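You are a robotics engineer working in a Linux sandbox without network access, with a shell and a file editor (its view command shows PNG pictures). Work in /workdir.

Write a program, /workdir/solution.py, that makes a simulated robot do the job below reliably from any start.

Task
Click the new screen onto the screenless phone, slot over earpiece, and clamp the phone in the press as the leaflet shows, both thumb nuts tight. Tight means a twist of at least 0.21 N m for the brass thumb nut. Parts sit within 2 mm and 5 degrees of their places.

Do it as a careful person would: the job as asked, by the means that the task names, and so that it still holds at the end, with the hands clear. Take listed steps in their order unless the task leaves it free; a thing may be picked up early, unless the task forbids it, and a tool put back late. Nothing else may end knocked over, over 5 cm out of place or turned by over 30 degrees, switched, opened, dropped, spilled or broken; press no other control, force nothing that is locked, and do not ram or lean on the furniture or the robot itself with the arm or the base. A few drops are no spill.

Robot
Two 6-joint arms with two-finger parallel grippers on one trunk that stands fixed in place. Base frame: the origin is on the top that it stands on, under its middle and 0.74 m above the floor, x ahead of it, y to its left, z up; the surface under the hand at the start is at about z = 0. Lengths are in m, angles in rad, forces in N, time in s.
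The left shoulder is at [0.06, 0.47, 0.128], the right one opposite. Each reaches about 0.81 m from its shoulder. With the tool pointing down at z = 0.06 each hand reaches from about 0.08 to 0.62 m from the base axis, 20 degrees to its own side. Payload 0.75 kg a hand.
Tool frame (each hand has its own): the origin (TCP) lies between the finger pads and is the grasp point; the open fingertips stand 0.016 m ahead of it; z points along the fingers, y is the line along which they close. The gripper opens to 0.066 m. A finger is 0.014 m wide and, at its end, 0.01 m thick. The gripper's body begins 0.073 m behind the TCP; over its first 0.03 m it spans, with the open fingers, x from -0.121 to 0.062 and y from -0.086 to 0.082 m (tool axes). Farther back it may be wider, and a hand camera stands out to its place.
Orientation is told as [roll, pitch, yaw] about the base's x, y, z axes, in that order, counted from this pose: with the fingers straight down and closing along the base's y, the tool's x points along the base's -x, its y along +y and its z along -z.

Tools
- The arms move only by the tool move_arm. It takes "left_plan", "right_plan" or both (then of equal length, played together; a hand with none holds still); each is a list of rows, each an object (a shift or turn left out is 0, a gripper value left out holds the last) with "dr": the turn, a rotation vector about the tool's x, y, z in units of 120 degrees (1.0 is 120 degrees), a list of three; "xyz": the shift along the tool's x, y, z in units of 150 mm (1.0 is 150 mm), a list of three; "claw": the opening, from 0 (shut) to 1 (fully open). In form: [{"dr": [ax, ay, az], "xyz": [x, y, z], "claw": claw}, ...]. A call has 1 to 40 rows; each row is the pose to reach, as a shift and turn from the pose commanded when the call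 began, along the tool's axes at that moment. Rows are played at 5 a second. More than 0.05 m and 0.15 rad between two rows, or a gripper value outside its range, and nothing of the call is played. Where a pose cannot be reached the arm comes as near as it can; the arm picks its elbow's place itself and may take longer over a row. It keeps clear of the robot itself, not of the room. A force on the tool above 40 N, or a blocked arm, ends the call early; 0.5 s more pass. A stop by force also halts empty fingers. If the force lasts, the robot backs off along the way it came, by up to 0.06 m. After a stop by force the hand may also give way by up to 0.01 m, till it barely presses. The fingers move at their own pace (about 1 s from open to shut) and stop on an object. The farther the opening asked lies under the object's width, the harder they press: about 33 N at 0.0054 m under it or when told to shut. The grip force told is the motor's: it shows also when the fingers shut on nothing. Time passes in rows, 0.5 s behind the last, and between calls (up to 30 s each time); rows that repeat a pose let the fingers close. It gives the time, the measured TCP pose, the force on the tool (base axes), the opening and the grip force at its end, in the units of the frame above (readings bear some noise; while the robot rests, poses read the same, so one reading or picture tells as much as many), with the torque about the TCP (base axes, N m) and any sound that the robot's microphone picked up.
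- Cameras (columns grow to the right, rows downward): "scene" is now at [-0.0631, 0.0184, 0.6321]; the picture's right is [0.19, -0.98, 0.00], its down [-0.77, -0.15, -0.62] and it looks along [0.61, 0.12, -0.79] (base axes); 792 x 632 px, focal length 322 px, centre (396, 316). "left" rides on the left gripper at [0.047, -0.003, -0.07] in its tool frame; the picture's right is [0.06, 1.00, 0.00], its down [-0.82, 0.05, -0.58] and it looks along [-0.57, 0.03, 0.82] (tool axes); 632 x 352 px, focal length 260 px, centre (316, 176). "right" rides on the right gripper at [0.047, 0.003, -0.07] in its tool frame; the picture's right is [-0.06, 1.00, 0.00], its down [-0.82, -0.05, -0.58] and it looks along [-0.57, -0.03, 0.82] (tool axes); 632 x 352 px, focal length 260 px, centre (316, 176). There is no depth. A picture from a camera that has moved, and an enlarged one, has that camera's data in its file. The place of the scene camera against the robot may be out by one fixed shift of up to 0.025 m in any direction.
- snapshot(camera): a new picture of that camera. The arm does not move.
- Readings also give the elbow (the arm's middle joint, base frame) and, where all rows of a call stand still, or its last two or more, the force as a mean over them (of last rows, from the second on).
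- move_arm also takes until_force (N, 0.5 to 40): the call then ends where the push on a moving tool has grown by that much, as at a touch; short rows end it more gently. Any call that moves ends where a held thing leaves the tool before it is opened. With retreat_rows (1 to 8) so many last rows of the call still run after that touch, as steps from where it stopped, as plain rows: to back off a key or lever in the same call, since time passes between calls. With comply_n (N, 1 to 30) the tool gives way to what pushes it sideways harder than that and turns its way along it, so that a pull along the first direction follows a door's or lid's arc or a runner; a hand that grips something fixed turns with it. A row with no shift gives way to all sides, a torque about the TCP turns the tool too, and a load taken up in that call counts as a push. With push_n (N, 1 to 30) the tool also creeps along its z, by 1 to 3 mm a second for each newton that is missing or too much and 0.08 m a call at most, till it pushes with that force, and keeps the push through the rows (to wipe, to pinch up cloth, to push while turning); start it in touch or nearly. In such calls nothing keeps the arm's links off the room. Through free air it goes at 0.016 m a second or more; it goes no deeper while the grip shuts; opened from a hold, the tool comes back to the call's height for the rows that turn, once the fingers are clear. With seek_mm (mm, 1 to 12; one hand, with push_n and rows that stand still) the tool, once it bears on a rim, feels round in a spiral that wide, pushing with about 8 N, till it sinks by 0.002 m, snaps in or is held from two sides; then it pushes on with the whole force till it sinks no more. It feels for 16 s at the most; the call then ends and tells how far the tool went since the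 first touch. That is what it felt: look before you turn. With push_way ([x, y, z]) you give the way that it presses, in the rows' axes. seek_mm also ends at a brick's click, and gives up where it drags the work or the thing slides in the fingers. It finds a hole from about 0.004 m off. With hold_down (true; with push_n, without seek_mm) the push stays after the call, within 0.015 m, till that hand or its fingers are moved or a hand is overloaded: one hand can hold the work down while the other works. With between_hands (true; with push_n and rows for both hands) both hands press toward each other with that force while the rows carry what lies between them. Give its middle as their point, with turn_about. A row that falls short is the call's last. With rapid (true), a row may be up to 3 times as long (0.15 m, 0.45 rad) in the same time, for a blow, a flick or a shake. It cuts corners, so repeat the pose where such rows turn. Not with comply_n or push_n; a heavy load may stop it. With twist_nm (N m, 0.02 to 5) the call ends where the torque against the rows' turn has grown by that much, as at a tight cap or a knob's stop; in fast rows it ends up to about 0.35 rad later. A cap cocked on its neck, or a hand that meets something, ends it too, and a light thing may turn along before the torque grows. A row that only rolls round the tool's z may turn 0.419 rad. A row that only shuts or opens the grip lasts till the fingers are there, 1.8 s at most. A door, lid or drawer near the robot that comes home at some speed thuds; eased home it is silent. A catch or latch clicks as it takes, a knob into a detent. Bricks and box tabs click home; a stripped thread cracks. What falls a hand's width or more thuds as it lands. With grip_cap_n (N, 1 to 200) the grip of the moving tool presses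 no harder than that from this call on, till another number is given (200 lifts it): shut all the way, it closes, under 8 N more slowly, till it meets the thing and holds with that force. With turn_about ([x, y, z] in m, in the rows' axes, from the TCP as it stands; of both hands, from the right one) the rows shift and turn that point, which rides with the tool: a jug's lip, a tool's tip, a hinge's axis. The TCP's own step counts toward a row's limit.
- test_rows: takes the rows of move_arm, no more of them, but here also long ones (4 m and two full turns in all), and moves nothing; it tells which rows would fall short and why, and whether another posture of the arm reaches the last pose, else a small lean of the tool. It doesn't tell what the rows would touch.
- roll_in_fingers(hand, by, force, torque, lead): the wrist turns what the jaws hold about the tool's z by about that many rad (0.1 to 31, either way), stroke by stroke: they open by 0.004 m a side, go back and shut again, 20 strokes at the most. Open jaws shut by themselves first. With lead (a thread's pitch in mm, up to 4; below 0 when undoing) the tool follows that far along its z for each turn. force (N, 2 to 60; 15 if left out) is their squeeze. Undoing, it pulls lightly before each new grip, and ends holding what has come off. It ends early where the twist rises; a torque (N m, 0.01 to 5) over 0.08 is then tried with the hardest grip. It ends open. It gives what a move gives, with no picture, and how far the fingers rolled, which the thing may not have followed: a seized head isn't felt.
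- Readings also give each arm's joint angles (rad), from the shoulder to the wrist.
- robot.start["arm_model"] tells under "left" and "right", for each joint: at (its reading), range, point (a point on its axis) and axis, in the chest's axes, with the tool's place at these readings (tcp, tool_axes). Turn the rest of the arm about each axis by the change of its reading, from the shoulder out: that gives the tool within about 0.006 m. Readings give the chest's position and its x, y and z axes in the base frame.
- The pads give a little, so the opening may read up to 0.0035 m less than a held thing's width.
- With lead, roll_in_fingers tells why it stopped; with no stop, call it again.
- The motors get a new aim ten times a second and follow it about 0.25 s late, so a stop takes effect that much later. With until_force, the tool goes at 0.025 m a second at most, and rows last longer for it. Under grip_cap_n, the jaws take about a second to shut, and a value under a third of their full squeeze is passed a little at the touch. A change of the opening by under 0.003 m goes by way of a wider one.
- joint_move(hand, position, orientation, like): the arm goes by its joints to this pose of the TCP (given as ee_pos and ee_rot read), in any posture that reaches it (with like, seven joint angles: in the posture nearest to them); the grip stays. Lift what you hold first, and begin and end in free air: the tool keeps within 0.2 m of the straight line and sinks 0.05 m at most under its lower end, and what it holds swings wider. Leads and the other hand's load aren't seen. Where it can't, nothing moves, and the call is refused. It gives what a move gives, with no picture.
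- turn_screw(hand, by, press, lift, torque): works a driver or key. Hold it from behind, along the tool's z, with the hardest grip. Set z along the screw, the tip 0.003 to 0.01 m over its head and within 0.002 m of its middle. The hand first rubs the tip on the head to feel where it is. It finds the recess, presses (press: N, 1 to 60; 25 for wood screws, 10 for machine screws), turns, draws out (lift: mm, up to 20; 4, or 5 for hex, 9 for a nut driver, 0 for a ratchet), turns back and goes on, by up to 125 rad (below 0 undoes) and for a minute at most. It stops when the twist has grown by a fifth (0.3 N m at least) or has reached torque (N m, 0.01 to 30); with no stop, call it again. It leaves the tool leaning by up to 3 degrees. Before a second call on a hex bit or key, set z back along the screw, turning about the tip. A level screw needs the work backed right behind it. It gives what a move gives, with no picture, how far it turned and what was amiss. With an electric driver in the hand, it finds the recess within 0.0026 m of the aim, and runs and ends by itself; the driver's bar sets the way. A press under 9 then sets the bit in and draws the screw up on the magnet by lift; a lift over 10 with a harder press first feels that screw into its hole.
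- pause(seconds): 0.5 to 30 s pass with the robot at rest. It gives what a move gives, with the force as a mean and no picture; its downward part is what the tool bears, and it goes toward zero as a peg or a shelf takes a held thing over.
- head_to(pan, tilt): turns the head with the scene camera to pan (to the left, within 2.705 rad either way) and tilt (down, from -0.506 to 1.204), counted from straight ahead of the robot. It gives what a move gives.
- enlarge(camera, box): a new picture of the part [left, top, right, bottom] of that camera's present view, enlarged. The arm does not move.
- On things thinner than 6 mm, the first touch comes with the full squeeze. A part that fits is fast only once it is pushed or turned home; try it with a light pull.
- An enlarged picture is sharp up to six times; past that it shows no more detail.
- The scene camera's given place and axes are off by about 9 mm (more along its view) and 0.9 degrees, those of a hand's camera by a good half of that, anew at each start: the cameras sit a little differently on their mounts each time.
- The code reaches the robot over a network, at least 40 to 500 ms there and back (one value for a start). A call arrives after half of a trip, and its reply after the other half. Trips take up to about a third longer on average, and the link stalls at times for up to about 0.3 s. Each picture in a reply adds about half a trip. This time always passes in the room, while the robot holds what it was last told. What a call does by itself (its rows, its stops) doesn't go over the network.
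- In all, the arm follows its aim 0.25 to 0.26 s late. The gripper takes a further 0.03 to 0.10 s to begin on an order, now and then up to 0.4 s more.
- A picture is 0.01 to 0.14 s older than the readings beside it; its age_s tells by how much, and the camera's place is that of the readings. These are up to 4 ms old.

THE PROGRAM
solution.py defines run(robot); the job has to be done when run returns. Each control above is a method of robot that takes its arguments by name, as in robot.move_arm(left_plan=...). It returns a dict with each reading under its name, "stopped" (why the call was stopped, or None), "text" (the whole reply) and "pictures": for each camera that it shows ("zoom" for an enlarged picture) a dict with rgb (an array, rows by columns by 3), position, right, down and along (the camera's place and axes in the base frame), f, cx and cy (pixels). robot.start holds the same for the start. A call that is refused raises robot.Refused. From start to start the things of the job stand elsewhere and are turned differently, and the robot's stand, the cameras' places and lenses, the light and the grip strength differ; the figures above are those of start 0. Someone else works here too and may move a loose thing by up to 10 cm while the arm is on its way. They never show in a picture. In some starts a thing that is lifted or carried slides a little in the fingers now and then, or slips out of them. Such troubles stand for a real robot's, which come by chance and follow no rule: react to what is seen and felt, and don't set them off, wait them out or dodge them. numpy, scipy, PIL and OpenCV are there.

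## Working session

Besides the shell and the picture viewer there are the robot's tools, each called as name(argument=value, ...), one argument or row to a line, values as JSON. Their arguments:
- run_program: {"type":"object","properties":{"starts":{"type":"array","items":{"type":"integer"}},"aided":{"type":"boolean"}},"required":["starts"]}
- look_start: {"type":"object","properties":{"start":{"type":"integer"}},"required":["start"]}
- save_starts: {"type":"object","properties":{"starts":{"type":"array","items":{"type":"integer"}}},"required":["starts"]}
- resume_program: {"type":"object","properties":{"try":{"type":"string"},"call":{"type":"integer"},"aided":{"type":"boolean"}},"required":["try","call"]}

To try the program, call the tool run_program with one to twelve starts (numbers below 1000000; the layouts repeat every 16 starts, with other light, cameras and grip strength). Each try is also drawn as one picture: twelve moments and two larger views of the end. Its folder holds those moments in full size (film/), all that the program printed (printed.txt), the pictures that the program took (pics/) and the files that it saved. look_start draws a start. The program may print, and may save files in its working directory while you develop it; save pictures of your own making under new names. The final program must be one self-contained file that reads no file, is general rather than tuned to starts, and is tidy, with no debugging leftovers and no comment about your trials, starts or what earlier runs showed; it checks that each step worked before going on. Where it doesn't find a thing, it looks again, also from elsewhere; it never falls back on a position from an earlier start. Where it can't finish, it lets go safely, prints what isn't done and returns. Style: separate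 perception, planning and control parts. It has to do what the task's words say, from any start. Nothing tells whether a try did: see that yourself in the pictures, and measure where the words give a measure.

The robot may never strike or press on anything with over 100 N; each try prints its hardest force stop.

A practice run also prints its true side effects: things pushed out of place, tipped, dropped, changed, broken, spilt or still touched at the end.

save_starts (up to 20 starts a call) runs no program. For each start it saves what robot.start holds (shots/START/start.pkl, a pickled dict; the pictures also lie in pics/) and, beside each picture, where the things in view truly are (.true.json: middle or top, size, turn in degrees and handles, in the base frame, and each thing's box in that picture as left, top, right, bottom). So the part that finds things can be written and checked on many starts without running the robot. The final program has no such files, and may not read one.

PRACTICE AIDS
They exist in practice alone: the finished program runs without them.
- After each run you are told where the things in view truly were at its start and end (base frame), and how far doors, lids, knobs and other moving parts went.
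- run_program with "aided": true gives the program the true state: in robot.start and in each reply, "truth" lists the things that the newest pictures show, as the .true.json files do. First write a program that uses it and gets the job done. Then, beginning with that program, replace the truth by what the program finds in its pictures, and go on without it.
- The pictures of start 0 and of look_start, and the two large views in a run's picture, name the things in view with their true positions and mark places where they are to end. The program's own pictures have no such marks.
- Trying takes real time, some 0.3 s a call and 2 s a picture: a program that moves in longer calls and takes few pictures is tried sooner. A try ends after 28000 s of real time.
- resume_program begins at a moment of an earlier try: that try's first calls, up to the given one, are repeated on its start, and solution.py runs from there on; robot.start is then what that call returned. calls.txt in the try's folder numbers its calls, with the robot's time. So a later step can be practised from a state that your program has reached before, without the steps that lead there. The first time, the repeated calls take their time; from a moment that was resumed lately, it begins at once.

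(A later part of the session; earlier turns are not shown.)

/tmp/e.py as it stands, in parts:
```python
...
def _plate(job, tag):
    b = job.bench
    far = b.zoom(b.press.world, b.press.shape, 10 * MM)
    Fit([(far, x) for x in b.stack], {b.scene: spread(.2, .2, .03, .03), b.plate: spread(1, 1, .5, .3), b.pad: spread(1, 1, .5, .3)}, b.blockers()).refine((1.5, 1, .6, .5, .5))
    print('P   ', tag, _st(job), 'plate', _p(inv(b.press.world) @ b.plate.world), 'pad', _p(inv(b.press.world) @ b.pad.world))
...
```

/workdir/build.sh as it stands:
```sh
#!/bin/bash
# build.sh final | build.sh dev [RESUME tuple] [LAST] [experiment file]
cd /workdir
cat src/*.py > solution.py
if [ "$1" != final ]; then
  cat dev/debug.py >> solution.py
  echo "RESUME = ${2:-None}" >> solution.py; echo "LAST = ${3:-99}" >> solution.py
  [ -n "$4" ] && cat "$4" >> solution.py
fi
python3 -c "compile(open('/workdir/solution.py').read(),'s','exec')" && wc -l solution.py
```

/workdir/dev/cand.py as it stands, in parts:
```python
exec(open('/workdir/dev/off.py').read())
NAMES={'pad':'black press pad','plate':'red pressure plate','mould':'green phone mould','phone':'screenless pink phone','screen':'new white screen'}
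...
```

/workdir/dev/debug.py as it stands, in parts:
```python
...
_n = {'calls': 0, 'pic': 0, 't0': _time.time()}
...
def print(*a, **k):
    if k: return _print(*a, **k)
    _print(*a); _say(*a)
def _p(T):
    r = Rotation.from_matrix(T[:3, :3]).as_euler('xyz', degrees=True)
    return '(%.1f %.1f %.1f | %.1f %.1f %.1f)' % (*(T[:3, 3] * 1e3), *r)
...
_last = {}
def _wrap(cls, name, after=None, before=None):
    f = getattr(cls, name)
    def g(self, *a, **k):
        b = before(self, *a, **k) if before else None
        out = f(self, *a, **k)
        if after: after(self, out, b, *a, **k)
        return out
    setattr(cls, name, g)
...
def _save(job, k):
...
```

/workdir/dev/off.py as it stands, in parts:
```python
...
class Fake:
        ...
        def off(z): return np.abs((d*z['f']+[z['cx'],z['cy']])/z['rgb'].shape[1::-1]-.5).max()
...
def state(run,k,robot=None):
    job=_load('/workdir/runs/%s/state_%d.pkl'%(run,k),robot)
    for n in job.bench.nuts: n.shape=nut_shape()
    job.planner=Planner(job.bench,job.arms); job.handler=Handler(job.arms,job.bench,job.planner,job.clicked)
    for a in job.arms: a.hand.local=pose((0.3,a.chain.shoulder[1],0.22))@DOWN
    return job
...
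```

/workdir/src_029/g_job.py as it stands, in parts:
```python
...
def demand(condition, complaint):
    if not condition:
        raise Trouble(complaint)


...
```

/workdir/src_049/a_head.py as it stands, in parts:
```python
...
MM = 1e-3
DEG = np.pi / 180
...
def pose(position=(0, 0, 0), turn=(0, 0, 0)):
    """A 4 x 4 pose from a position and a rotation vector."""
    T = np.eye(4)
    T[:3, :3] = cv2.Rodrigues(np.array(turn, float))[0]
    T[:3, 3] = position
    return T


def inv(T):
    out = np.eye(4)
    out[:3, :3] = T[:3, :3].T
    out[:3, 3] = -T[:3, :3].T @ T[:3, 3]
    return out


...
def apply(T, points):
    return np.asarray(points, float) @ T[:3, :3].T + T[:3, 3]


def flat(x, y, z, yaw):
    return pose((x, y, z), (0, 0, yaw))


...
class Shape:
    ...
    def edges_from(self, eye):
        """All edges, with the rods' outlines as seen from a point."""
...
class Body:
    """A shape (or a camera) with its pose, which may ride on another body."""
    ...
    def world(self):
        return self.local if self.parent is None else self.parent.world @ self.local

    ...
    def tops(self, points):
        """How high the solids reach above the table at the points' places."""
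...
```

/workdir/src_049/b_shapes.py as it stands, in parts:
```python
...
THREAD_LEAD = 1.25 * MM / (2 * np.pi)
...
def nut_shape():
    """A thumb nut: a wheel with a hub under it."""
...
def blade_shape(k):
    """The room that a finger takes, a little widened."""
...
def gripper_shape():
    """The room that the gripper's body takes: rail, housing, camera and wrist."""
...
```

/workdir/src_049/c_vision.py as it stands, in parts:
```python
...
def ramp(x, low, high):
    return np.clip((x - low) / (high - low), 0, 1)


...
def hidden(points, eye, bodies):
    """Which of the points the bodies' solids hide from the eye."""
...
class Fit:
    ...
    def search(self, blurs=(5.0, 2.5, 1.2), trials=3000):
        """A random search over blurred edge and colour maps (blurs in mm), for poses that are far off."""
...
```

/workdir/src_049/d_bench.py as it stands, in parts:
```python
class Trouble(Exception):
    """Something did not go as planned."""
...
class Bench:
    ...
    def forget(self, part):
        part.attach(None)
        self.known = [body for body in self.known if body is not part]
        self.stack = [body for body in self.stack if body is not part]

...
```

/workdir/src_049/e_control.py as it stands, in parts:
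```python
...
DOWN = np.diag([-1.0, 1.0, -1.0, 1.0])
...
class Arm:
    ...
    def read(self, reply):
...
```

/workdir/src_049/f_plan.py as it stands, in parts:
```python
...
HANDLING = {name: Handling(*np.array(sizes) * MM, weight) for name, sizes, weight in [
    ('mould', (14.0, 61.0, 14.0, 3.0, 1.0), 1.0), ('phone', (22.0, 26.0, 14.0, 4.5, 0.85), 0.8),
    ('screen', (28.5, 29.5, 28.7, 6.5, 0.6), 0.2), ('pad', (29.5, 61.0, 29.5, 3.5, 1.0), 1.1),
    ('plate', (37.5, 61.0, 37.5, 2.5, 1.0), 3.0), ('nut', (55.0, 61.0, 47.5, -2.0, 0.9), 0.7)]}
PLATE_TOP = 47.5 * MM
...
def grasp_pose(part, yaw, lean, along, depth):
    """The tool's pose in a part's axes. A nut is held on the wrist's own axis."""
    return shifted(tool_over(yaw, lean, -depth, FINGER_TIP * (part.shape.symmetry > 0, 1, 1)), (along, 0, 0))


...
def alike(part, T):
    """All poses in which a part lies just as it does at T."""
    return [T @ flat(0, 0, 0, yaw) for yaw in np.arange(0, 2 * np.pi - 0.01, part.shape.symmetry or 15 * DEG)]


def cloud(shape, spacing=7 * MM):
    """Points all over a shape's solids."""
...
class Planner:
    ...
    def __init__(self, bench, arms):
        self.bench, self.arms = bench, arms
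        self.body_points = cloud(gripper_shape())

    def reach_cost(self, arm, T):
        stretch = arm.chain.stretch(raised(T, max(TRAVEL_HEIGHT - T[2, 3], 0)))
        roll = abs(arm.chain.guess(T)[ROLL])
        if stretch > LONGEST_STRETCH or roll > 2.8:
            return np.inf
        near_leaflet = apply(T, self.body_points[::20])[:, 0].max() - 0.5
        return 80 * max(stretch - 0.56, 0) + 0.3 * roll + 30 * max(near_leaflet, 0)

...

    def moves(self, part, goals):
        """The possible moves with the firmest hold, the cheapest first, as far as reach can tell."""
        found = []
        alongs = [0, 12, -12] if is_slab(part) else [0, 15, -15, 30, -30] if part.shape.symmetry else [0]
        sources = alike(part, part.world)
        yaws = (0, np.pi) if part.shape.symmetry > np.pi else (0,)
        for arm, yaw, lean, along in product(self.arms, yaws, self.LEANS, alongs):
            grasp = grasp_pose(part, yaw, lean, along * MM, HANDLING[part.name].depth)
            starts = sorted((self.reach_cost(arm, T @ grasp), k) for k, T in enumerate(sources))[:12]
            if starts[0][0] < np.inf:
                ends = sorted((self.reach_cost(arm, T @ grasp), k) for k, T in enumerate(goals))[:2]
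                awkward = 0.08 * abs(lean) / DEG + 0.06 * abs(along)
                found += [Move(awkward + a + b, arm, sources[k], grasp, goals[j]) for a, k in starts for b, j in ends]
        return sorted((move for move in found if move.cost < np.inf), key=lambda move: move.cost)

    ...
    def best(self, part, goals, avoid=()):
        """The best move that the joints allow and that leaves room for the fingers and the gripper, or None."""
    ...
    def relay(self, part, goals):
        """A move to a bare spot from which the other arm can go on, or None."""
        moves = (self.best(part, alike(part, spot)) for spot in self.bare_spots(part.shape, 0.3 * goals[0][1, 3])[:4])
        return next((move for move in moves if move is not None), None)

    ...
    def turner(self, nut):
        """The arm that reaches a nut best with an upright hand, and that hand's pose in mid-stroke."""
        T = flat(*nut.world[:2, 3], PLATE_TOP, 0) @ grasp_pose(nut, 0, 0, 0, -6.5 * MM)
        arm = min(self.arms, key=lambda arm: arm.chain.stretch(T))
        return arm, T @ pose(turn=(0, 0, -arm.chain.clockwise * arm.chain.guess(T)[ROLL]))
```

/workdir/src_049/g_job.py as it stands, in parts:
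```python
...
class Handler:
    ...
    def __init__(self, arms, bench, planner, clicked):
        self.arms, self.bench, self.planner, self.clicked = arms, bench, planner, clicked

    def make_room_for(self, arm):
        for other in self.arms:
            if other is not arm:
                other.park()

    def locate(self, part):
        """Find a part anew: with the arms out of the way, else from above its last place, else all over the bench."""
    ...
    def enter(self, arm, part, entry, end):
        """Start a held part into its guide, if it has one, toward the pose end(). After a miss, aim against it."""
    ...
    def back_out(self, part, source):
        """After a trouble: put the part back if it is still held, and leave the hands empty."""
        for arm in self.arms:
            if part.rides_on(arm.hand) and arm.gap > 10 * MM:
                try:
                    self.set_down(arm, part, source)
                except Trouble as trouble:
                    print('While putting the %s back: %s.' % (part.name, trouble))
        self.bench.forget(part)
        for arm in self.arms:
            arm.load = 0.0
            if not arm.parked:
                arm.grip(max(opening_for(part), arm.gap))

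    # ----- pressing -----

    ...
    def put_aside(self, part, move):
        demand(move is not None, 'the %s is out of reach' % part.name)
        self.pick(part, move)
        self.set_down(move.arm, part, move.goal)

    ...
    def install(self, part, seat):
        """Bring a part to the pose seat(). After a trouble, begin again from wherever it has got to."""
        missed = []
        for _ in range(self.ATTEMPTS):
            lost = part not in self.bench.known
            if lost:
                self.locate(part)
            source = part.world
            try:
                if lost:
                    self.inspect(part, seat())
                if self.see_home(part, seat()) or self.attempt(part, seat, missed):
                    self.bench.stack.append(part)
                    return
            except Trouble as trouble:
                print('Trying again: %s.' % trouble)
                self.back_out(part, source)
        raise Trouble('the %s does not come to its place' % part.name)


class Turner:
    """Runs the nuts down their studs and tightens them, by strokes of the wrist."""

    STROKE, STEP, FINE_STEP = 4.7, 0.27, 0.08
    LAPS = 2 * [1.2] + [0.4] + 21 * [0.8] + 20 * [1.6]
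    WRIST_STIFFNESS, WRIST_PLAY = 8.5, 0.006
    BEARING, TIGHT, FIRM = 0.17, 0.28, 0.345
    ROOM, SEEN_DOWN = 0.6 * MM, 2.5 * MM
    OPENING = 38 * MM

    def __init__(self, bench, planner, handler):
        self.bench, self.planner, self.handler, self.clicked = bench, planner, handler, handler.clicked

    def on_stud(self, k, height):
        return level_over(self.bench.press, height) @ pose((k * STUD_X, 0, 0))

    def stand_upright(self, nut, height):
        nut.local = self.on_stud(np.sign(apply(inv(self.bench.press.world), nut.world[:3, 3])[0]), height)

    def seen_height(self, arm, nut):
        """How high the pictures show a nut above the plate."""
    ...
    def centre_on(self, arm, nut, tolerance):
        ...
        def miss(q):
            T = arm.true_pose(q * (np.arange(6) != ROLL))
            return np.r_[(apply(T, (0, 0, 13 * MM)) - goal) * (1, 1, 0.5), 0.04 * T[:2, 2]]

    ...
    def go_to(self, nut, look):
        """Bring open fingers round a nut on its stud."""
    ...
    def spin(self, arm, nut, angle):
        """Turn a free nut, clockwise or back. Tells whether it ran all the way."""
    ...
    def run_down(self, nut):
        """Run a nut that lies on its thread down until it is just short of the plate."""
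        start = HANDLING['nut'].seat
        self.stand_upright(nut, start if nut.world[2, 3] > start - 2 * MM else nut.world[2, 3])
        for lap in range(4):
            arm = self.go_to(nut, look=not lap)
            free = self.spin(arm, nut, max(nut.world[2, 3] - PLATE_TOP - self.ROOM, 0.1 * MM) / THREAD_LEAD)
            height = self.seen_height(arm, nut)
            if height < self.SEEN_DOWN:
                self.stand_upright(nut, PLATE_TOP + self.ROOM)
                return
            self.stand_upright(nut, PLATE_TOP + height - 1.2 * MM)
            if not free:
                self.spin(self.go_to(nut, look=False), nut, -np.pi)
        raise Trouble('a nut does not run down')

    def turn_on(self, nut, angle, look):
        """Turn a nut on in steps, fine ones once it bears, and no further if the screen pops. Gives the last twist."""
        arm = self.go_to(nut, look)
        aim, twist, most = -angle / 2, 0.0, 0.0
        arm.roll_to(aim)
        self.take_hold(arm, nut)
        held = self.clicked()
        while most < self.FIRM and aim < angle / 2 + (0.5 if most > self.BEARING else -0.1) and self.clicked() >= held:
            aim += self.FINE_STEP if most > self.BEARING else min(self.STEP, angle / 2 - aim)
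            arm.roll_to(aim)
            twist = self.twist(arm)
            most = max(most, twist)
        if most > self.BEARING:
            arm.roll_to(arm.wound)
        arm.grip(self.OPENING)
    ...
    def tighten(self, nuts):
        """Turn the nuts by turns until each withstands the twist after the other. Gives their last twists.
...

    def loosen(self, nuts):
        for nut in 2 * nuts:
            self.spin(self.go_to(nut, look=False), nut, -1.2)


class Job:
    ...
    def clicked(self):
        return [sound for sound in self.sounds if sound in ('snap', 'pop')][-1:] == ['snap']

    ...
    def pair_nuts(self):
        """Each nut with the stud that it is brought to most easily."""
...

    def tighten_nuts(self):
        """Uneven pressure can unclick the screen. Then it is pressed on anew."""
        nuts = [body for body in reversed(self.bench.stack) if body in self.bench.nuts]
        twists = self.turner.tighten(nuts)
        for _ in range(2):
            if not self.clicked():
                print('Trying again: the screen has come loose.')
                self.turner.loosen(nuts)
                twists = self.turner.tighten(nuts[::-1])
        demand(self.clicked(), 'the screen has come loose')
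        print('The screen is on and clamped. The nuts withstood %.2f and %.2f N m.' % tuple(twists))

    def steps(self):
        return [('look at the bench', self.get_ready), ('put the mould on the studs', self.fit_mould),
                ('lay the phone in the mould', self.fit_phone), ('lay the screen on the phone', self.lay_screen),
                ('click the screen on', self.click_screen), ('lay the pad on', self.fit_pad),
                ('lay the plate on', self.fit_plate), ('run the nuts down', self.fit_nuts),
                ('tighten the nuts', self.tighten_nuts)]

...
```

```bash
cd /workdir; cat > /tmp/ent.py <<'EOF'
import glob,re
rows=[]
for f in sorted(glob.glob('/workdir/runs/04[0-7]_*/log.txt')):
    T=open(f).read()
    if '=== step 7' not in T: continue
    L=T.split('=== step 7')[1].split('=== step 8')[0].split('\n')
    cur=None
    for i,l in enumerate(L):
        if 'held nut' in l: cur={'sinks':0,'vis':[],'ups':0}
        if cur is None: continue
        if 'stack nut' in l and i+1<len(L):
            m=re.findall(r'f\.nut:(\S+)/(\d+)',L[i+1]); cur['vis'].append(m[-1] if m else None); cur['last']=L[i+1]
        if 'sink/enter' in l:
            cur['sinks']+=1; m=re.search(r' (\w) sink/enter.*at \(\S+ (\S+) \S+ \| (\S+) (\S+) (\S+)\)',l); cur['at']=m.groups()
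        if 'grip/let_go' in l or 'Trying' in l:
            if cur['sinks']: rows.append((cur['sinks'],f.split('/')[-2],cur['at'],cur['vis'][:2], 'Trying' in l))
            cur=None
import collections
print(collections.Counter(r[0] for r in rows))
for r in sorted(rows,key=lambda r:-r[0]): print(r)
EOF
python3 /tmp/ent.py | cut -c1-170
```

```text
Counter({1: 73, 3: 12, 2: 2, 5: 1, 8: 1})
(8, '047_start304', ('r', '-28.7', '0.0', '-0.6', '59.9'), [('0.52', '10'), ('0.96', '81')], True)
(5, '045_start228', ('l', '78.7', '0.7', '-2.9', '-59.7'), [('0.96', '82'), ('0.98', '82')], False)
(3, '040_start108', ('r', '88.6', '0.3', '-19.1', '75.4'), [None, None], False)
(3, '040_start108', ('r', '-73.7', '0.7', '-0.3', '60.1'), [('0.96', '81'), ('0.95', '81')], False)
(3, '040_start114', ('r', '-3.3', '0.5', '-3.5', '59.8'), [('0.65', '14'), ('0.93', '12')], False)
(3, '040_start117', ('r', '-119.3', '-0.1', '-0.1', '59.9'), [None, None], False)
(3, '040_start117', ('l', '54.2', '0.3', '-19.8', '-60.0'), [('0.96', '81'), ('0.94', '81')], False)
(3, '044_start105', ('r', '-119.6', '-0.3', '-0.5', '59.4'), [None, None], False)
(3, '044_start106', ('r', '-23.8', '-0.4', '0.0', '60.9'), [('0.95', '81'), ('0.95', '81')], False)
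(3, '044_start107', ('r', '-128.5', '-0.0', '-0.2', '59.6'), [('0.96', '81'), ('0.96', '81')], False)
(3, '044_start110', ('r', '-118.3', '0.3', '0.3', '59.5'), [None, None], False)
(3, '045_start208', ('r', '-29.5', '0.1', '-3.4', '59.3'), [('0.99', '81'), ('0.98', '81')], False)
(3, '046_start243', ('l', '245.1', '-0.4', '-4.5', '-44.7'), [('0.98', '81'), ('0.97', '81')], False)
(3, '047_start306', ('r', '-170.0', '1.0', '-0.4', '60.0'), [('0.98', '80'), ('0.98', '80')], False)
(2, '040_start116', ('l', '247.7', '-0.1', '0.9', '-46.2'), [None, None], False)
(2, '044_start105', ('r', '44.7', '0.5', '19.7', '-76.1'), [('0.49', '21'), ('0.63', '22')], False)
(1, '040_start104', ('l', '92.2', '0.4', '-3.7', '-60.8'), [None, None], False)
(1, '040_start104', ('r', '-79.1', '-0.6', '-8.7', '59.4'), [('0.95', '81'), ('0.97', '81')], False)
(1, '040_start112', ('r', '-27.3', '-0.6', '0.0', '59.7'), [None, None], False)
(1, '040_start112', ('l', '141.4', '0.1', '1.3', '-46.0'), [('0.99', '81'), ('0.97', '81')], False)
(1, '040_start113', ('r', '89.0', '-0.1', '-24.8', '59.5'), [None, None], False)
(1, '040_start113', ('r', '-75.6', '-0.2', '1.3', '59.7'), [('0.98', '82'), ('0.97', '82')], False)
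(1, '040_start114', ('r', '-171.4', '0.3', '0.2', '59.9'), [('0.98', '81'), ('0.98', '81')], False)
(1, '040_start115', ('r', '72.7', '0.1', '-19.3', '60.5'), [None, None], False)
(1, '040_start115', ('l', '246.6', '-0.3', '1.7', '-44.5'), [('0.25', '12'), ('0.98', '81')], False)
(1, '040_start116', ('l', '81.9', '-0.2', '-9.0', '-60.4'), [('0.98', '81'), ('0.98', '81')], False)
(1, '040_start117', ('r', '-116.4', '0.3', '0.5', '59.6'), [None, None], False)
(1, '044_start106', ('l', '146.1', '0.2', '1.9', '-43.8'), [None, None], False)
(1, '044_start107', ('l', '42.6', '0.1', '-8.7', '-60.1'), [None, None], False)
(1, '044_start109', ('r', '-71.2', '0.2', '-9.0', '60.0'), [None, None], False)
(1, '044_start109', ('l', '99.2', '0.7', '-4.0', '-59.4'), [('0.97', '82'), ('0.96', '82')], False)
(1, '044_start110', ('r', '45.0', '0.2', '-13.9', '59.3'), [('0.94', '81'), ('0.95', '81')], False)
(1, '044_start111', ('r', '-32.4', '0.6', '0.9', '59.0'), [None, None], False)
(1, '044_start111', ('l', '136.1', '0.3', '0.3', '-45.3'), [('0.95', '81'), ('0.93', '81')], False)
(1, '044_start118', ('l', '97.6', '-0.1', '-13.7', '-60.2'), [None, None], False)
(1, '044_start118', ('r', '-78.9', '0.1', '-29.6', '59.5'), [('1.00', '24'), ('1.00', '26')], False)
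(1, '044_start119', ('l', '91.2', '-0.4', '0.9', '-59.4'), [None, None], False)
(1, '044_start119', ('r', '-79.5', '-0.2', '-14.2', '60.6'), [('0.97', '81'), ('0.98', '81')], False)
(1, '045_start208', ('l', '141.0', '0.8', '0.8', '-45.3'), [None, None], False)
(1, '045_start209', ('r', '89.0', '-0.1', '-24.5', '59.8'), [None, None], False)
(1, '045_start209', ('r', '-74.2', '0.3', '1.1', '58.9'), [('0.97', '81'), ('0.97', '81')], False)
(1, '045_start210', ('r', '-3.6', '0.6', '1.1', '58.9'), [('0.91', '16'), ('0.88', '14')], False)
(1, '045_start210', ('r', '-170.6', '0.7', '1.3', '58.7'), [('0.98', '81'), ('0.98', '81')], False)
(1, '045_start211', ('r', '72.6', '-0.6', '-19.5', '59.4'), [None, None], False)
(1, '045_start211', ('l', '244.4', '-0.2', '1.5', '-45.6'), [('0.97', '81'), ('0.97', '81')], False)
(1, '045_start212', ('l', '246.9', '-0.5', '1.4', '-45.3'), [None, None], False)
(1, '045_start212', ('l', '81.0', '-0.1', '-9.0', '-60.6'), [('0.97', '81'), ('0.96', '81')], False)
(1, '045_start213', ('r', '-118.3', '0.2', '0.3', '59.7'), [None, None], False)
(1, '045_start213', ('l', '54.2', '-0.0', '-18.4', '-60.4'), [('0.95', '81'), ('0.95', '81')], False)
(1, '045_start222', ('r', '-121.6', '14.6', '24.9', '62.9'), [('0.89', '23'), ('0.82', '26')], False)
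(1, '045_start222', ('r', '44.4', '-0.5', '-13.8', '59.9'), [('0.99', '81'), ('0.99', '81')], False)
(1, '045_start228', ('l', '247.2', '-1.1', '-0.2', '-44.8'), [None, None], False)
(1, '046_start230', ('l', '97.0', '0.4', '-13.8', '-60.4'), [None, None], False)
(1, '046_start230', ('r', '-79.9', '0.1', '-29.3', '59.9'), [('0.90', '27'), ('1.00', '26')], False)
(1, '046_start231', ('l', '92.3', '-0.5', '-5.3', '-60.4'), [None, None], False)
(1, '046_start231', ('r', '-81.1', '0.9', '-13.6', '59.5'), [('0.95', '81'), ('0.99', '81')], False)
(1, '046_start232', ('r', '-78.0', '0.3', '-9.3', '60.8'), [None, None], False)
(1, '046_start232', ('l', '92.3', '0.5', '-4.4', '-59.0'), [('0.98', '81'), ('0.98', '81')], False)
(1, '046_start233', ('r', '-120.0', '0.6', '1.0', '60.9'), [None, None], False)
(1, '046_start233', ('r', '41.1', '0.0', '21.1', '-74.0'), [('1.00', '34'), ('0.97', '37')], False)
(1, '046_start234', ('l', '144.3', '-0.9', '1.5', '-44.2'), [('1.00', '14'), ('1.00', '13')], False)
(1, '046_start234', ('r', '-22.9', '0.6', '1.3', '59.4'), [('0.99', '81'), ('0.99', '81')], False)
(1, '046_start235', ('l', '42.0', '-0.2', '-9.0', '-58.9'), [None, None], False)
(1, '046_start235', ('r', '-127.4', '-0.3', '-1.7', '45.6'), [('0.97', '82'), ('0.95', '82')], False)
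(1, '046_start236', ('r', '-74.6', '0.2', '-0.3', '60.2'), [None, None], False)
(1, '046_start236', ('r', '88.7', '0.0', '-19.5', '75.3'), [('0.93', '82'), ('0.93', '82')], True)
(1, '046_start236', ('r', '87.5', '0.0', '-19.2', '75.1'), [('0.93', '82'), ('0.92', '82')], False)
(1, '046_start237', ('l', '99.2', '0.9', '-3.7', '-60.3'), [None, None], False)
(1, '046_start237', ('r', '-71.1', '-0.3', '-8.8', '60.1'), [('0.99', '82'), ('0.98', '82')], False)
(1, '046_start239', ('l', '137.6', '-0.1', '0.8', '-45.8'), [None, None], False)
(1, '046_start239', ('r', '-31.5', '0.4', '-0.3', '58.8'), [('0.96', '81'), ('0.98', '81')], False)
(1, '046_start243', ('r', '72.6', '-0.6', '-19.8', '60.5'), [None, None], False)
(1, '047_start304', ('l', '140.7', '-0.3', '1.4', '-45.2'), [('0.89', '10'), ('0.87', '8')], False)
(1, '047_start304', ('r', '-27.7', '0.2', '-0.8', '60.4'), [('0.62', '8'), ('0.96', '81')], False)
(1, '047_start306', ('r', '-0.6', '-0.4', '0.4', '60.4'), [('0.87', '14'), ('0.94', '15')], False)
(1, '047_start307', ('l', '243.5', '-0.9', '0.7', '-44.8'), [None, None], False)
(1, '047_start307', ('r', '71.5', '-0.1', '-19.3', '61.7'), [('0.98', '81'), ('0.96', '81')], False)
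(1, '047_start308', ('l', '246.3', '0.2', '0.6', '-45.4'), [None, None], False)
(1, '047_start308', ('l', '81.8', '0.1', '-9.0', '-60.2'), [('0.93', '81'), ('0.94', '81')], False)
(1, '047_start309', ('r', '-117.8', '-0.1', '0.6', '59.7'), [None, None], False)
(1, '047_start309', ('l', '53.8', '-0.3', '-19.5', '-60.1'), [('0.94', '81'), ('0.98', '81')], False)
(1, '047_start310', ('l', '97.9', '-0.0', '-14.7', '-59.7'), [None, None], False)
(1, '047_start310', ('r', '-78.5', '-0.1', '-28.9', '59.3'), [('1.00', '32'), ('1.00', '26')], False)
(1, '047_start314', ('l', '145.7', '-0.1', '0.9', '-45.2'), [None, None], False)
(1, '047_start314', ('r', '-24.9', '-0.7', '-9.1', '60.2'), [('0.94', '81'), ('0.96', '81')], False)
(1, '047_start316', ('r', '-75.0', '0.2', '0.6', '60.1'), [None, None], False)
(1, '047_start316', ('r', '89.8', '0.3', '-19.1', '75.6'), [('0.97', '81'), ('0.96', '81')], False)
(1, '047_start318', ('r', '-119.4', '1.0', '0.3', '60.4'), [None, None], False)
(1, '047_start318', ('r', '43.4', '-0.1', '-13.8', '60.1'), [('0.91', '81'), ('0.91', '81')], False)
```

```bash
cd /workdir; cat > /tmp/vis.py <<'EOF'
exec(open('/workdir/dev/off.py').read())
nut=Body('nut',nut_shape())
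bulk=[Body('hand',gripper_shape())]+[Body('blade',blade_shape(k),pose((0,k*15*MM,0))) for k in (-1,1)]
eye=np.array([-0.063,0.0,0.63])
for xy in [(0.32,0.094),(0.32,-0.074),(0.27,0.24),(0.34,-0.17)]:
  for lean in (0,-15,-25):
    out=[]
    for yaw in range(-120,121,15):
        grasp=grasp_pose(nut,0,lean*DEG,0,-2*MM); goal=flat(*xy,0.063,yaw*DEG)
        e=nut.shape.edges_from(apply(inv(goal),eye))[:,:3]
        own=hidden(e,apply(inv(goal),eye),[nut])
        h=hidden(apply(inv(grasp),e),apply(inv(goal@grasp),eye),bulk)
        out.append('%d:%d'%(yaw,(~own&~h).sum()))
    print(xy,lean,' '.join(out))
EOF
python3 /tmp/vis.py
```

```text
(0.32, 0.094) 0 -120:32 -105:22 -90:0 -75:0 -60:0 -45:13 -30:31 -15:24 0:4 15:0 30:6 45:27 60:28 75:6 90:0 105:0 120:0
(0.32, 0.094) -15 -120:59 -105:54 -90:40 -75:14 -60:0 -45:0 -30:0 -15:4 0:0 15:0 30:1 45:5 60:0 75:0 90:0 105:21 120:42
(0.32, 0.094) -25 -120:64 -105:60 -90:55 -75:41 -60:13 -45:0 -30:0 -15:0 0:0 15:0 30:0 45:0 60:0 75:0 90:21 105:45 120:56
(0.32, -0.074) 0 -120:0 -105:0 -90:0 -75:2 -60:27 -45:26 -30:9 -15:0 0:1 15:21 30:33 45:20 60:0 75:0 90:0 105:17 120:30
(0.32, -0.074) -15 -120:44 -105:24 -90:0 -75:0 -60:0 -45:4 -30:1 -15:0 0:0 15:4 30:0 45:0 60:0 75:0 90:37 105:51 120:59
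(0.32, -0.074) -25 -120:57 -105:48 -90:25 -75:0 -60:0 -45:0 -30:0 -15:0 0:0 15:0 30:0 45:0 60:4 75:39 90:55 105:59 120:64
(0.27, 0.24) 0 -120:9 -105:33 -90:30 -75:4 -60:0 -45:0 -30:0 -15:26 0:32 15:13 30:4 45:4 60:21 75:38 90:24 105:0 120:0
(0.27, 0.24) -15 -120:34 -105:62 -90:57 -75:46 -60:28 -45:0 -30:0 -15:0 0:5 15:3 30:0 45:0 60:4 75:0 90:0 105:0 120:0
(0.27, 0.24) -25 -120:71 -105:67 -90:62 -75:57 -60:49 -45:28 -30:0 -15:0 0:0 15:0 30:0 45:0 60:0 75:0 90:0 105:0 120:34
(0.34, -0.17) 0 -120:0 -105:0 -90:2 -75:26 -60:37 -45:22 -30:8 -15:8 0:22 15:39 30:26 45:0 60:0 75:0 90:18 105:36 120:39
(0.34, -0.17) -15 -120:29 -105:0 -90:0 -75:0 -60:6 -45:5 -30:0 -15:0 0:5 15:5 30:0 45:0 60:0 75:31 90:48 105:58 120:63
(0.34, -0.17) -25 -120:49 -105:29 -90:0 -75:0 -60:0 -45:0 -30:0 -15:0 0:0 15:0 30:0 45:0 60:31 75:49 90:58 105:63 120:67
```

```bash
cd /workdir; python3 - <<'EOF'
import re
def sub(path, old, new):
    s = open(path).read(); assert s.count(old) == 1, (path, old, s.count(old)); open(path, 'w').write(s.replace(old, new))
P, G = 'src/f_plan.py', 'src/g_job.py'
sub(P, "grasp_pose(nut, 0, 0, 0, -6.5 * MM)", "grasp_pose(nut, 0, 0, 0, -9.5 * MM)")
sub(P, """        self.body_points = cloud(gripper_shape())
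""", """        self.body_points = cloud(gripper_shape())
        self.nut_holder = [Body('hand', gripper_shape())]
        self.nut_holder += [Body('blade', blade_shape(k), pose((0, k * 15 * MM, 0))) for k in (-1, 1)]
""")
sub(P, """    def moves(self, part, goals):
""", """    def goal_cost(self, arm, part, goal, grasp):
        \"\"\"The cost of holding a part at a goal: by reach and, for a nut, by hiding it from the scene camera.\"\"\"
        cost = self.reach_cost(arm, goal @ grasp)
        if cost < np.inf and not part.shape.symmetry:
            eye = apply(inv(goal @ grasp), self.bench.scene.world[:3, 3])
            shown = np.sum(~hidden(apply(inv(grasp), part.shape.edges[:88, :3]), eye, self.nut_holder))
            cost += 0.5 * ramp(shown, 30, 10)
        return cost

    def moves(self, part, goals):
""")
sub(P, "ends = sorted((self.reach_cost(arm, T @ grasp), k) for k, T in enumerate(goals))[:2]",
       "ends = sorted((self.goal_cost(arm, part, T, grasp), k) for k, T in enumerate(goals))[:2]")

sub(G, """        self.arms, self.bench, self.planner, self.clicked = arms, bench, planner, clicked
""", """        self.arms, self.bench, self.planner, self.clicked = arms, bench, planner, clicked
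        self.origins = {}
""")
sub(G, """        self.bench.forget(part)
        for arm in self.arms:
            arm.load = 0.0
""", """        self.bench.forget(part)
        self.open_hands(part)

    def open_hands(self, part):
        for arm in self.arms:
            arm.load = 0.0
""")
sub(G, """            source = part.world
            try:
                if lost:
""", """            source = part.world
            self.origins.setdefault(part, source)
            try:
                if lost:
""")
sub(G, """        raise Trouble('the %s does not come to its place' % part.name)
""", """        raise Trouble('the %s does not come to its place' % part.name)

    def take_out(self, part):
        \"\"\"Take a part off the press: to where it lay at first, or else to a bare spot.\"\"\"
        goals = alike(part, self.origins[part])
        self.bench.stack.remove(part)
        for _ in range(4):
            try:
                self.put_aside(part, self.planner.best(part, goals) or self.planner.relay(part, goals))
            except Trouble as trouble:
                print('Trying again: %s.' % trouble)
                self.back_out(part, goals[0])
            self.locate(part)
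            if not self.bench.press.tops(part.world[None, :3, 3]).any():
                return self.bench.forget(part)
        raise Trouble('the %s does not come off the press' % part.name)
""")
sub(G, "ROOM, SEEN_DOWN = 0.6 * MM, 2.5 * MM", "ROOM, SEEN_DOWN = 0.6 * MM, 3 * MM")
sub(G, "(1, 1, 0.5), 0.04 * T[:2, 2]]", "(1, 1, 0.65), 0.04 * T[:2, 2]]")
sub(G, "PLATE_TOP + height - 1.2 * MM", "PLATE_TOP + height - 1.6 * MM")
sub(G, """        raise Trouble('a nut does not run down')

    def turn_on(""", """        raise Trouble('a nut does not run down')

    def run_up(self, nut):
        \"\"\"Undo a nut until it lies loose on its thread.\"\"\"
        loose, height = HANDLING['nut'].seat - PLATE_TOP, 0.0
        for _ in range(3):
            arm = self.go_to(nut, look=False)
            self.stand_upright(nut, PLATE_TOP + height)
            self.spin(arm, nut, (height - loose - 2 * MM) / THREAD_LEAD)
            self.stand_upright(nut, PLATE_TOP + loose)
            height = self.seen_height(arm, nut)
            if height > loose - 1.5 * MM:
                return
        raise Trouble('a nut does not come undone')

    def turn_on(""")
sub(G, """                print('Trying again: %s.' % trouble)
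                self.handler.make_room_for(None)
""", """                print('Trying again: %s.' % trouble)
                self.handler.open_hands(nut)
                self.handler.make_room_for(None)
""")
sub(G, """
    def loosen(self, nuts):
        for nut in 2 * nuts:
            self.spin(self.go_to(nut, look=False), nut, -1.2)
""", "")
s = open(G).read()
a = s.index("    def tighten_nuts(self):"); b = s.index("    def steps(self):")
s = s[:a] + '''    def top_down(self, parts):
        return [body for body in reversed(self.bench.stack) if body in parts]

    def open_press(self):
        bench = self.bench
        for part in self.top_down(bench.nuts + [bench.plate, bench.pad]):
            if part in bench.nuts:
                self.turner.run_up(part)
            self.handler.take_out(part)

    def tighten_nuts(self):
        """Uneven pressure can unclick the screen and shift it. Then the press is opened and the screen clicked anew."""
        for redone in range(3):
            for step in (self.open_press, self.click_screen, self.fit_pad, self.fit_plate, self.fit_nuts) * bool(redone):
                step()
            twists = self.turner.tighten(self.top_down(self.bench.nuts))
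            if self.clicked():
                return print('The screen is on and clamped. The nuts withstood %.2f and %.2f N m.' % tuple(twists))
            print('The screen has come loose in the press.')
        raise Trouble('the screen does not stay on')

''' + s[b:]
open(G, 'w').write(s)
EOF
python3 - <<'EOF'
s=open('/workdir/src/g_job.py').read()
a = s.index("    def tighten_nuts(self):"); b = s.index("    def steps(self):")
s = s[:a] + '''    def tighten_nuts(self):
        """Uneven pressure can unclick the screen and shift it. Then the press is opened and the screen clicked anew."""
        twists = self.turner.tighten(self.top_down(self.bench.nuts))
        for _ in range(2):
            if not self.clicked():
                print('Trying again: the screen has come loose.')
                for step in (self.open_press, self.click_screen, self.fit_pad, self.fit_plate, self.fit_nuts):
                    step()
                twists = self.turner.tighten(self.top_down(self.bench.nuts))
        demand(self.clicked(), 'the screen has come loose')
        print('The screen is on and clamped. The nuts withstood %.2f and %.2f N m.' % tuple(twists))

''' + s[b:]
open('/workdir/src/g_job.py','w').write(s)
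EOF
diff -r src src_049 | grep -c '^[<>]'; awk 'length>120{print FILENAME": "FNR}' src/*.py
cat > /tmp/plan.py <<'EOF'
exec(open('/workdir/dev/off.py').read())
import sys
def _say(*a): pass
for run in sys.argv[1:]:
    job=state(run,7); job.turner=Turner(job.bench,job.planner,job.handler); t0=time.time(); out=[]
    for nut,k in job.pair_nuts():
        m=job.planner.best(nut,alike(nut,job.turner.on_stud(k,55*MM)))
        if m is None: out.append('None'); continue
        eye=apply(inv(m.goal@m.grasp),job.bench.scene.world[:3,3]); e=nut.shape.edges[:,:3]
        own=hidden(e,apply(inv(m.goal),job.bench.scene.world[:3,3]),[Body('n',nut.shape)])
        h=hidden(apply(inv(m.grasp),e),eye,job.planner.nut_holder)
        out.append('%s %.2f %s shown %d/%d'%(m.arm.side,m.cost,_p(m.goal@m.grasp@DOWN),(~h[:88]).sum(),(~h&~own).sum()))
    print(run,out,'%.1fs'%(time.time()-t0))
EOF
python3 /tmp/plan.py 047_start304 045_start209 047_start306 047_start307 047_start308 047_start309 047_start310 046_start231 046_start232 046_start233 046_start234 046_start235 046_start236 046_start237 047_start318 046_start239
```

```text
79
047_start304 ['left 0.21 (318.6 140.4 72.8 | 0.0 0.0 -30.2) shown 27/24', 'right 1.22 (318.0 -27.6 72.8 | 0.0 0.0 44.8) shown 28/25'] 2.3s
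045_start209 ['right 2.69 (317.1 87.7 75.0 | 0.0 -25.0 59.6) shown 0/0', 'right 0.60 (319.3 -74.6 74.8 | 0.0 0.0 29.6) shown 29/26'] 2.2s
047_start306 ['right 0.38 (268.7 -2.3 72.8 | 0.0 0.0 45.5) shown 26/23', 'right 0.57 (270.1 -170.3 72.8 | 0.0 0.0 15.5) shown 32/28'] 2.7s
047_start307 ['left 0.18 (320.6 244.1 72.8 | 0.0 0.0 -14.5) shown 32/29', 'right 2.18 (319.4 71.5 74.9 | -0.0 -20.0 60.5) shown 0/0'] 1.7s
047_start308 ['left 0.69 (323.6 247.0 72.8 | 0.0 0.0 -15.2) shown 31/28', 'left 2.68 (325.2 75.4 72.5 | 0.0 15.0 -60.2) shown 31/26'] 2.9s
047_start309 ['right 0.13 (322.3 -117.7 72.8 | 0.0 0.0 29.8) shown 30/27', 'left 3.09 (322.8 55.7 74.9 | 0.0 -20.0 -90.2) shown 45/38'] 2.1s
047_start310 ['left 2.14 (323.6 99.0 74.5 | 0.0 -15.0 -89.8) shown 38/33', 'right 4.17 (320.5 -80.0 75.1 | 0.0 -30.0 60.2) shown 33/26'] 1.8s
046_start231 ['left 0.65 (318.4 91.7 72.8 | 0.0 0.0 -30.8) shown 30/27', 'right 1.43 (316.1 -80.4 74.5 | 0.0 -15.0 89.2) shown 38/33'] 2.5s
046_start232 ['right 1.22 (269.6 -78.7 74.1 | 0.0 -10.0 106.0) shown 47/41', 'left 1.04 (266.2 93.2 73.5 | 0.0 -5.0 -104.0) shown 28/24'] 2.4s
046_start233 ['right 0.22 (322.1 -119.5 72.8 | 0.0 0.0 30.6) shown 27/24', 'right 2.36 (321.8 43.3 72.1 | 0.0 20.0 -74.4) shown 28/23'] 8.6s
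046_start234 ['left 0.27 (316.8 145.1 72.8 | 0.0 0.0 -29.4) shown 27/24', 'right 0.73 (318.7 -22.8 72.8 | 0.0 0.0 30.6) shown 30/27'] 1.8s
046_start235 ['left 1.73 (320.3 43.9 74.1 | 0.0 -10.0 -104.3) shown 44/39', 'right 3.50 (321.6 -126.7 72.8 | 0.0 0.0 30.7) shown 30/27'] 2.0s
046_start236 ['right 0.18 (270.7 -74.5 72.8 | 0.0 0.0 30.1) shown 30/26', 'right 2.15 (269.0 88.3 74.9 | 0.0 -20.0 75.1) shown 0/0'] 1.6s
046_start237 ['left 0.73 (274.7 99.7 73.5 | 0.0 -5.0 -105.3) shown 28/24', 'right 1.05 (273.4 -72.4 74.1 | 0.0 -10.0 89.7) shown 27/23'] 2.6s
047_start318 ['right 0.19 (323.2 -120.4 72.8 | 0.0 0.0 30.3) shown 28/25', 'right 1.98 (320.4 44.1 74.5 | 0.0 -15.0 60.3) shown 0/0'] 2.4s
046_start239 ['left 0.52 (317.9 137.1 72.8 | 0.0 0.0 -30.9) shown 28/25', 'right 0.34 (315.3 -30.9 72.8 | 0.0 0.0 29.1) shown 33/30'] 3.0s
```

```bash
cd /workdir; cat > dev/exp32.py <<'EOF'
FROM = None
_done = []
def _overrun(s, out, b, nut):
    if not _done:
        _done.append(1); job = _last['job']; _plate(job, 'before overrun')
        arm = s.go_to(nut, False); s.spin(arm, nut, 7.5); _plate(job, 'overrun')
        s.spin(arm, nut, -7.5); _plate(job, 'undone')
_wrap(Turner, 'run_down', _overrun)
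_wrap(Handler, 'take_out', lambda s, o, b, part: print('P took out', part.name, _p(part.world), 'call', _n['calls']))
_wrap(Job, 'click_screen', lambda s, o, b: print('P clicked', s.sounds, 'call', _n['calls']))
_redone = []
_wrap(Job, 'open_press', None, lambda s: (_redone.append(1), s.handler.make_room_for(None), _plate(s, 'opening'), _save(s, 40)))
def _force_redo(s, out, b):
    if not _redone:
        print('P forcing a redo')
        for step in (s.open_press, s.click_screen, s.fit_pad, s.fit_plate, s.fit_nuts, s.tighten_nuts): step()
_wrap(Job, 'tighten_nuts', _force_redo)
EOF
cat dev/rebuild.py dev/exp32.py > /tmp/e.py; ./build.sh dev None 99 /tmp/e.py
```

```text
2681 solution.py
```

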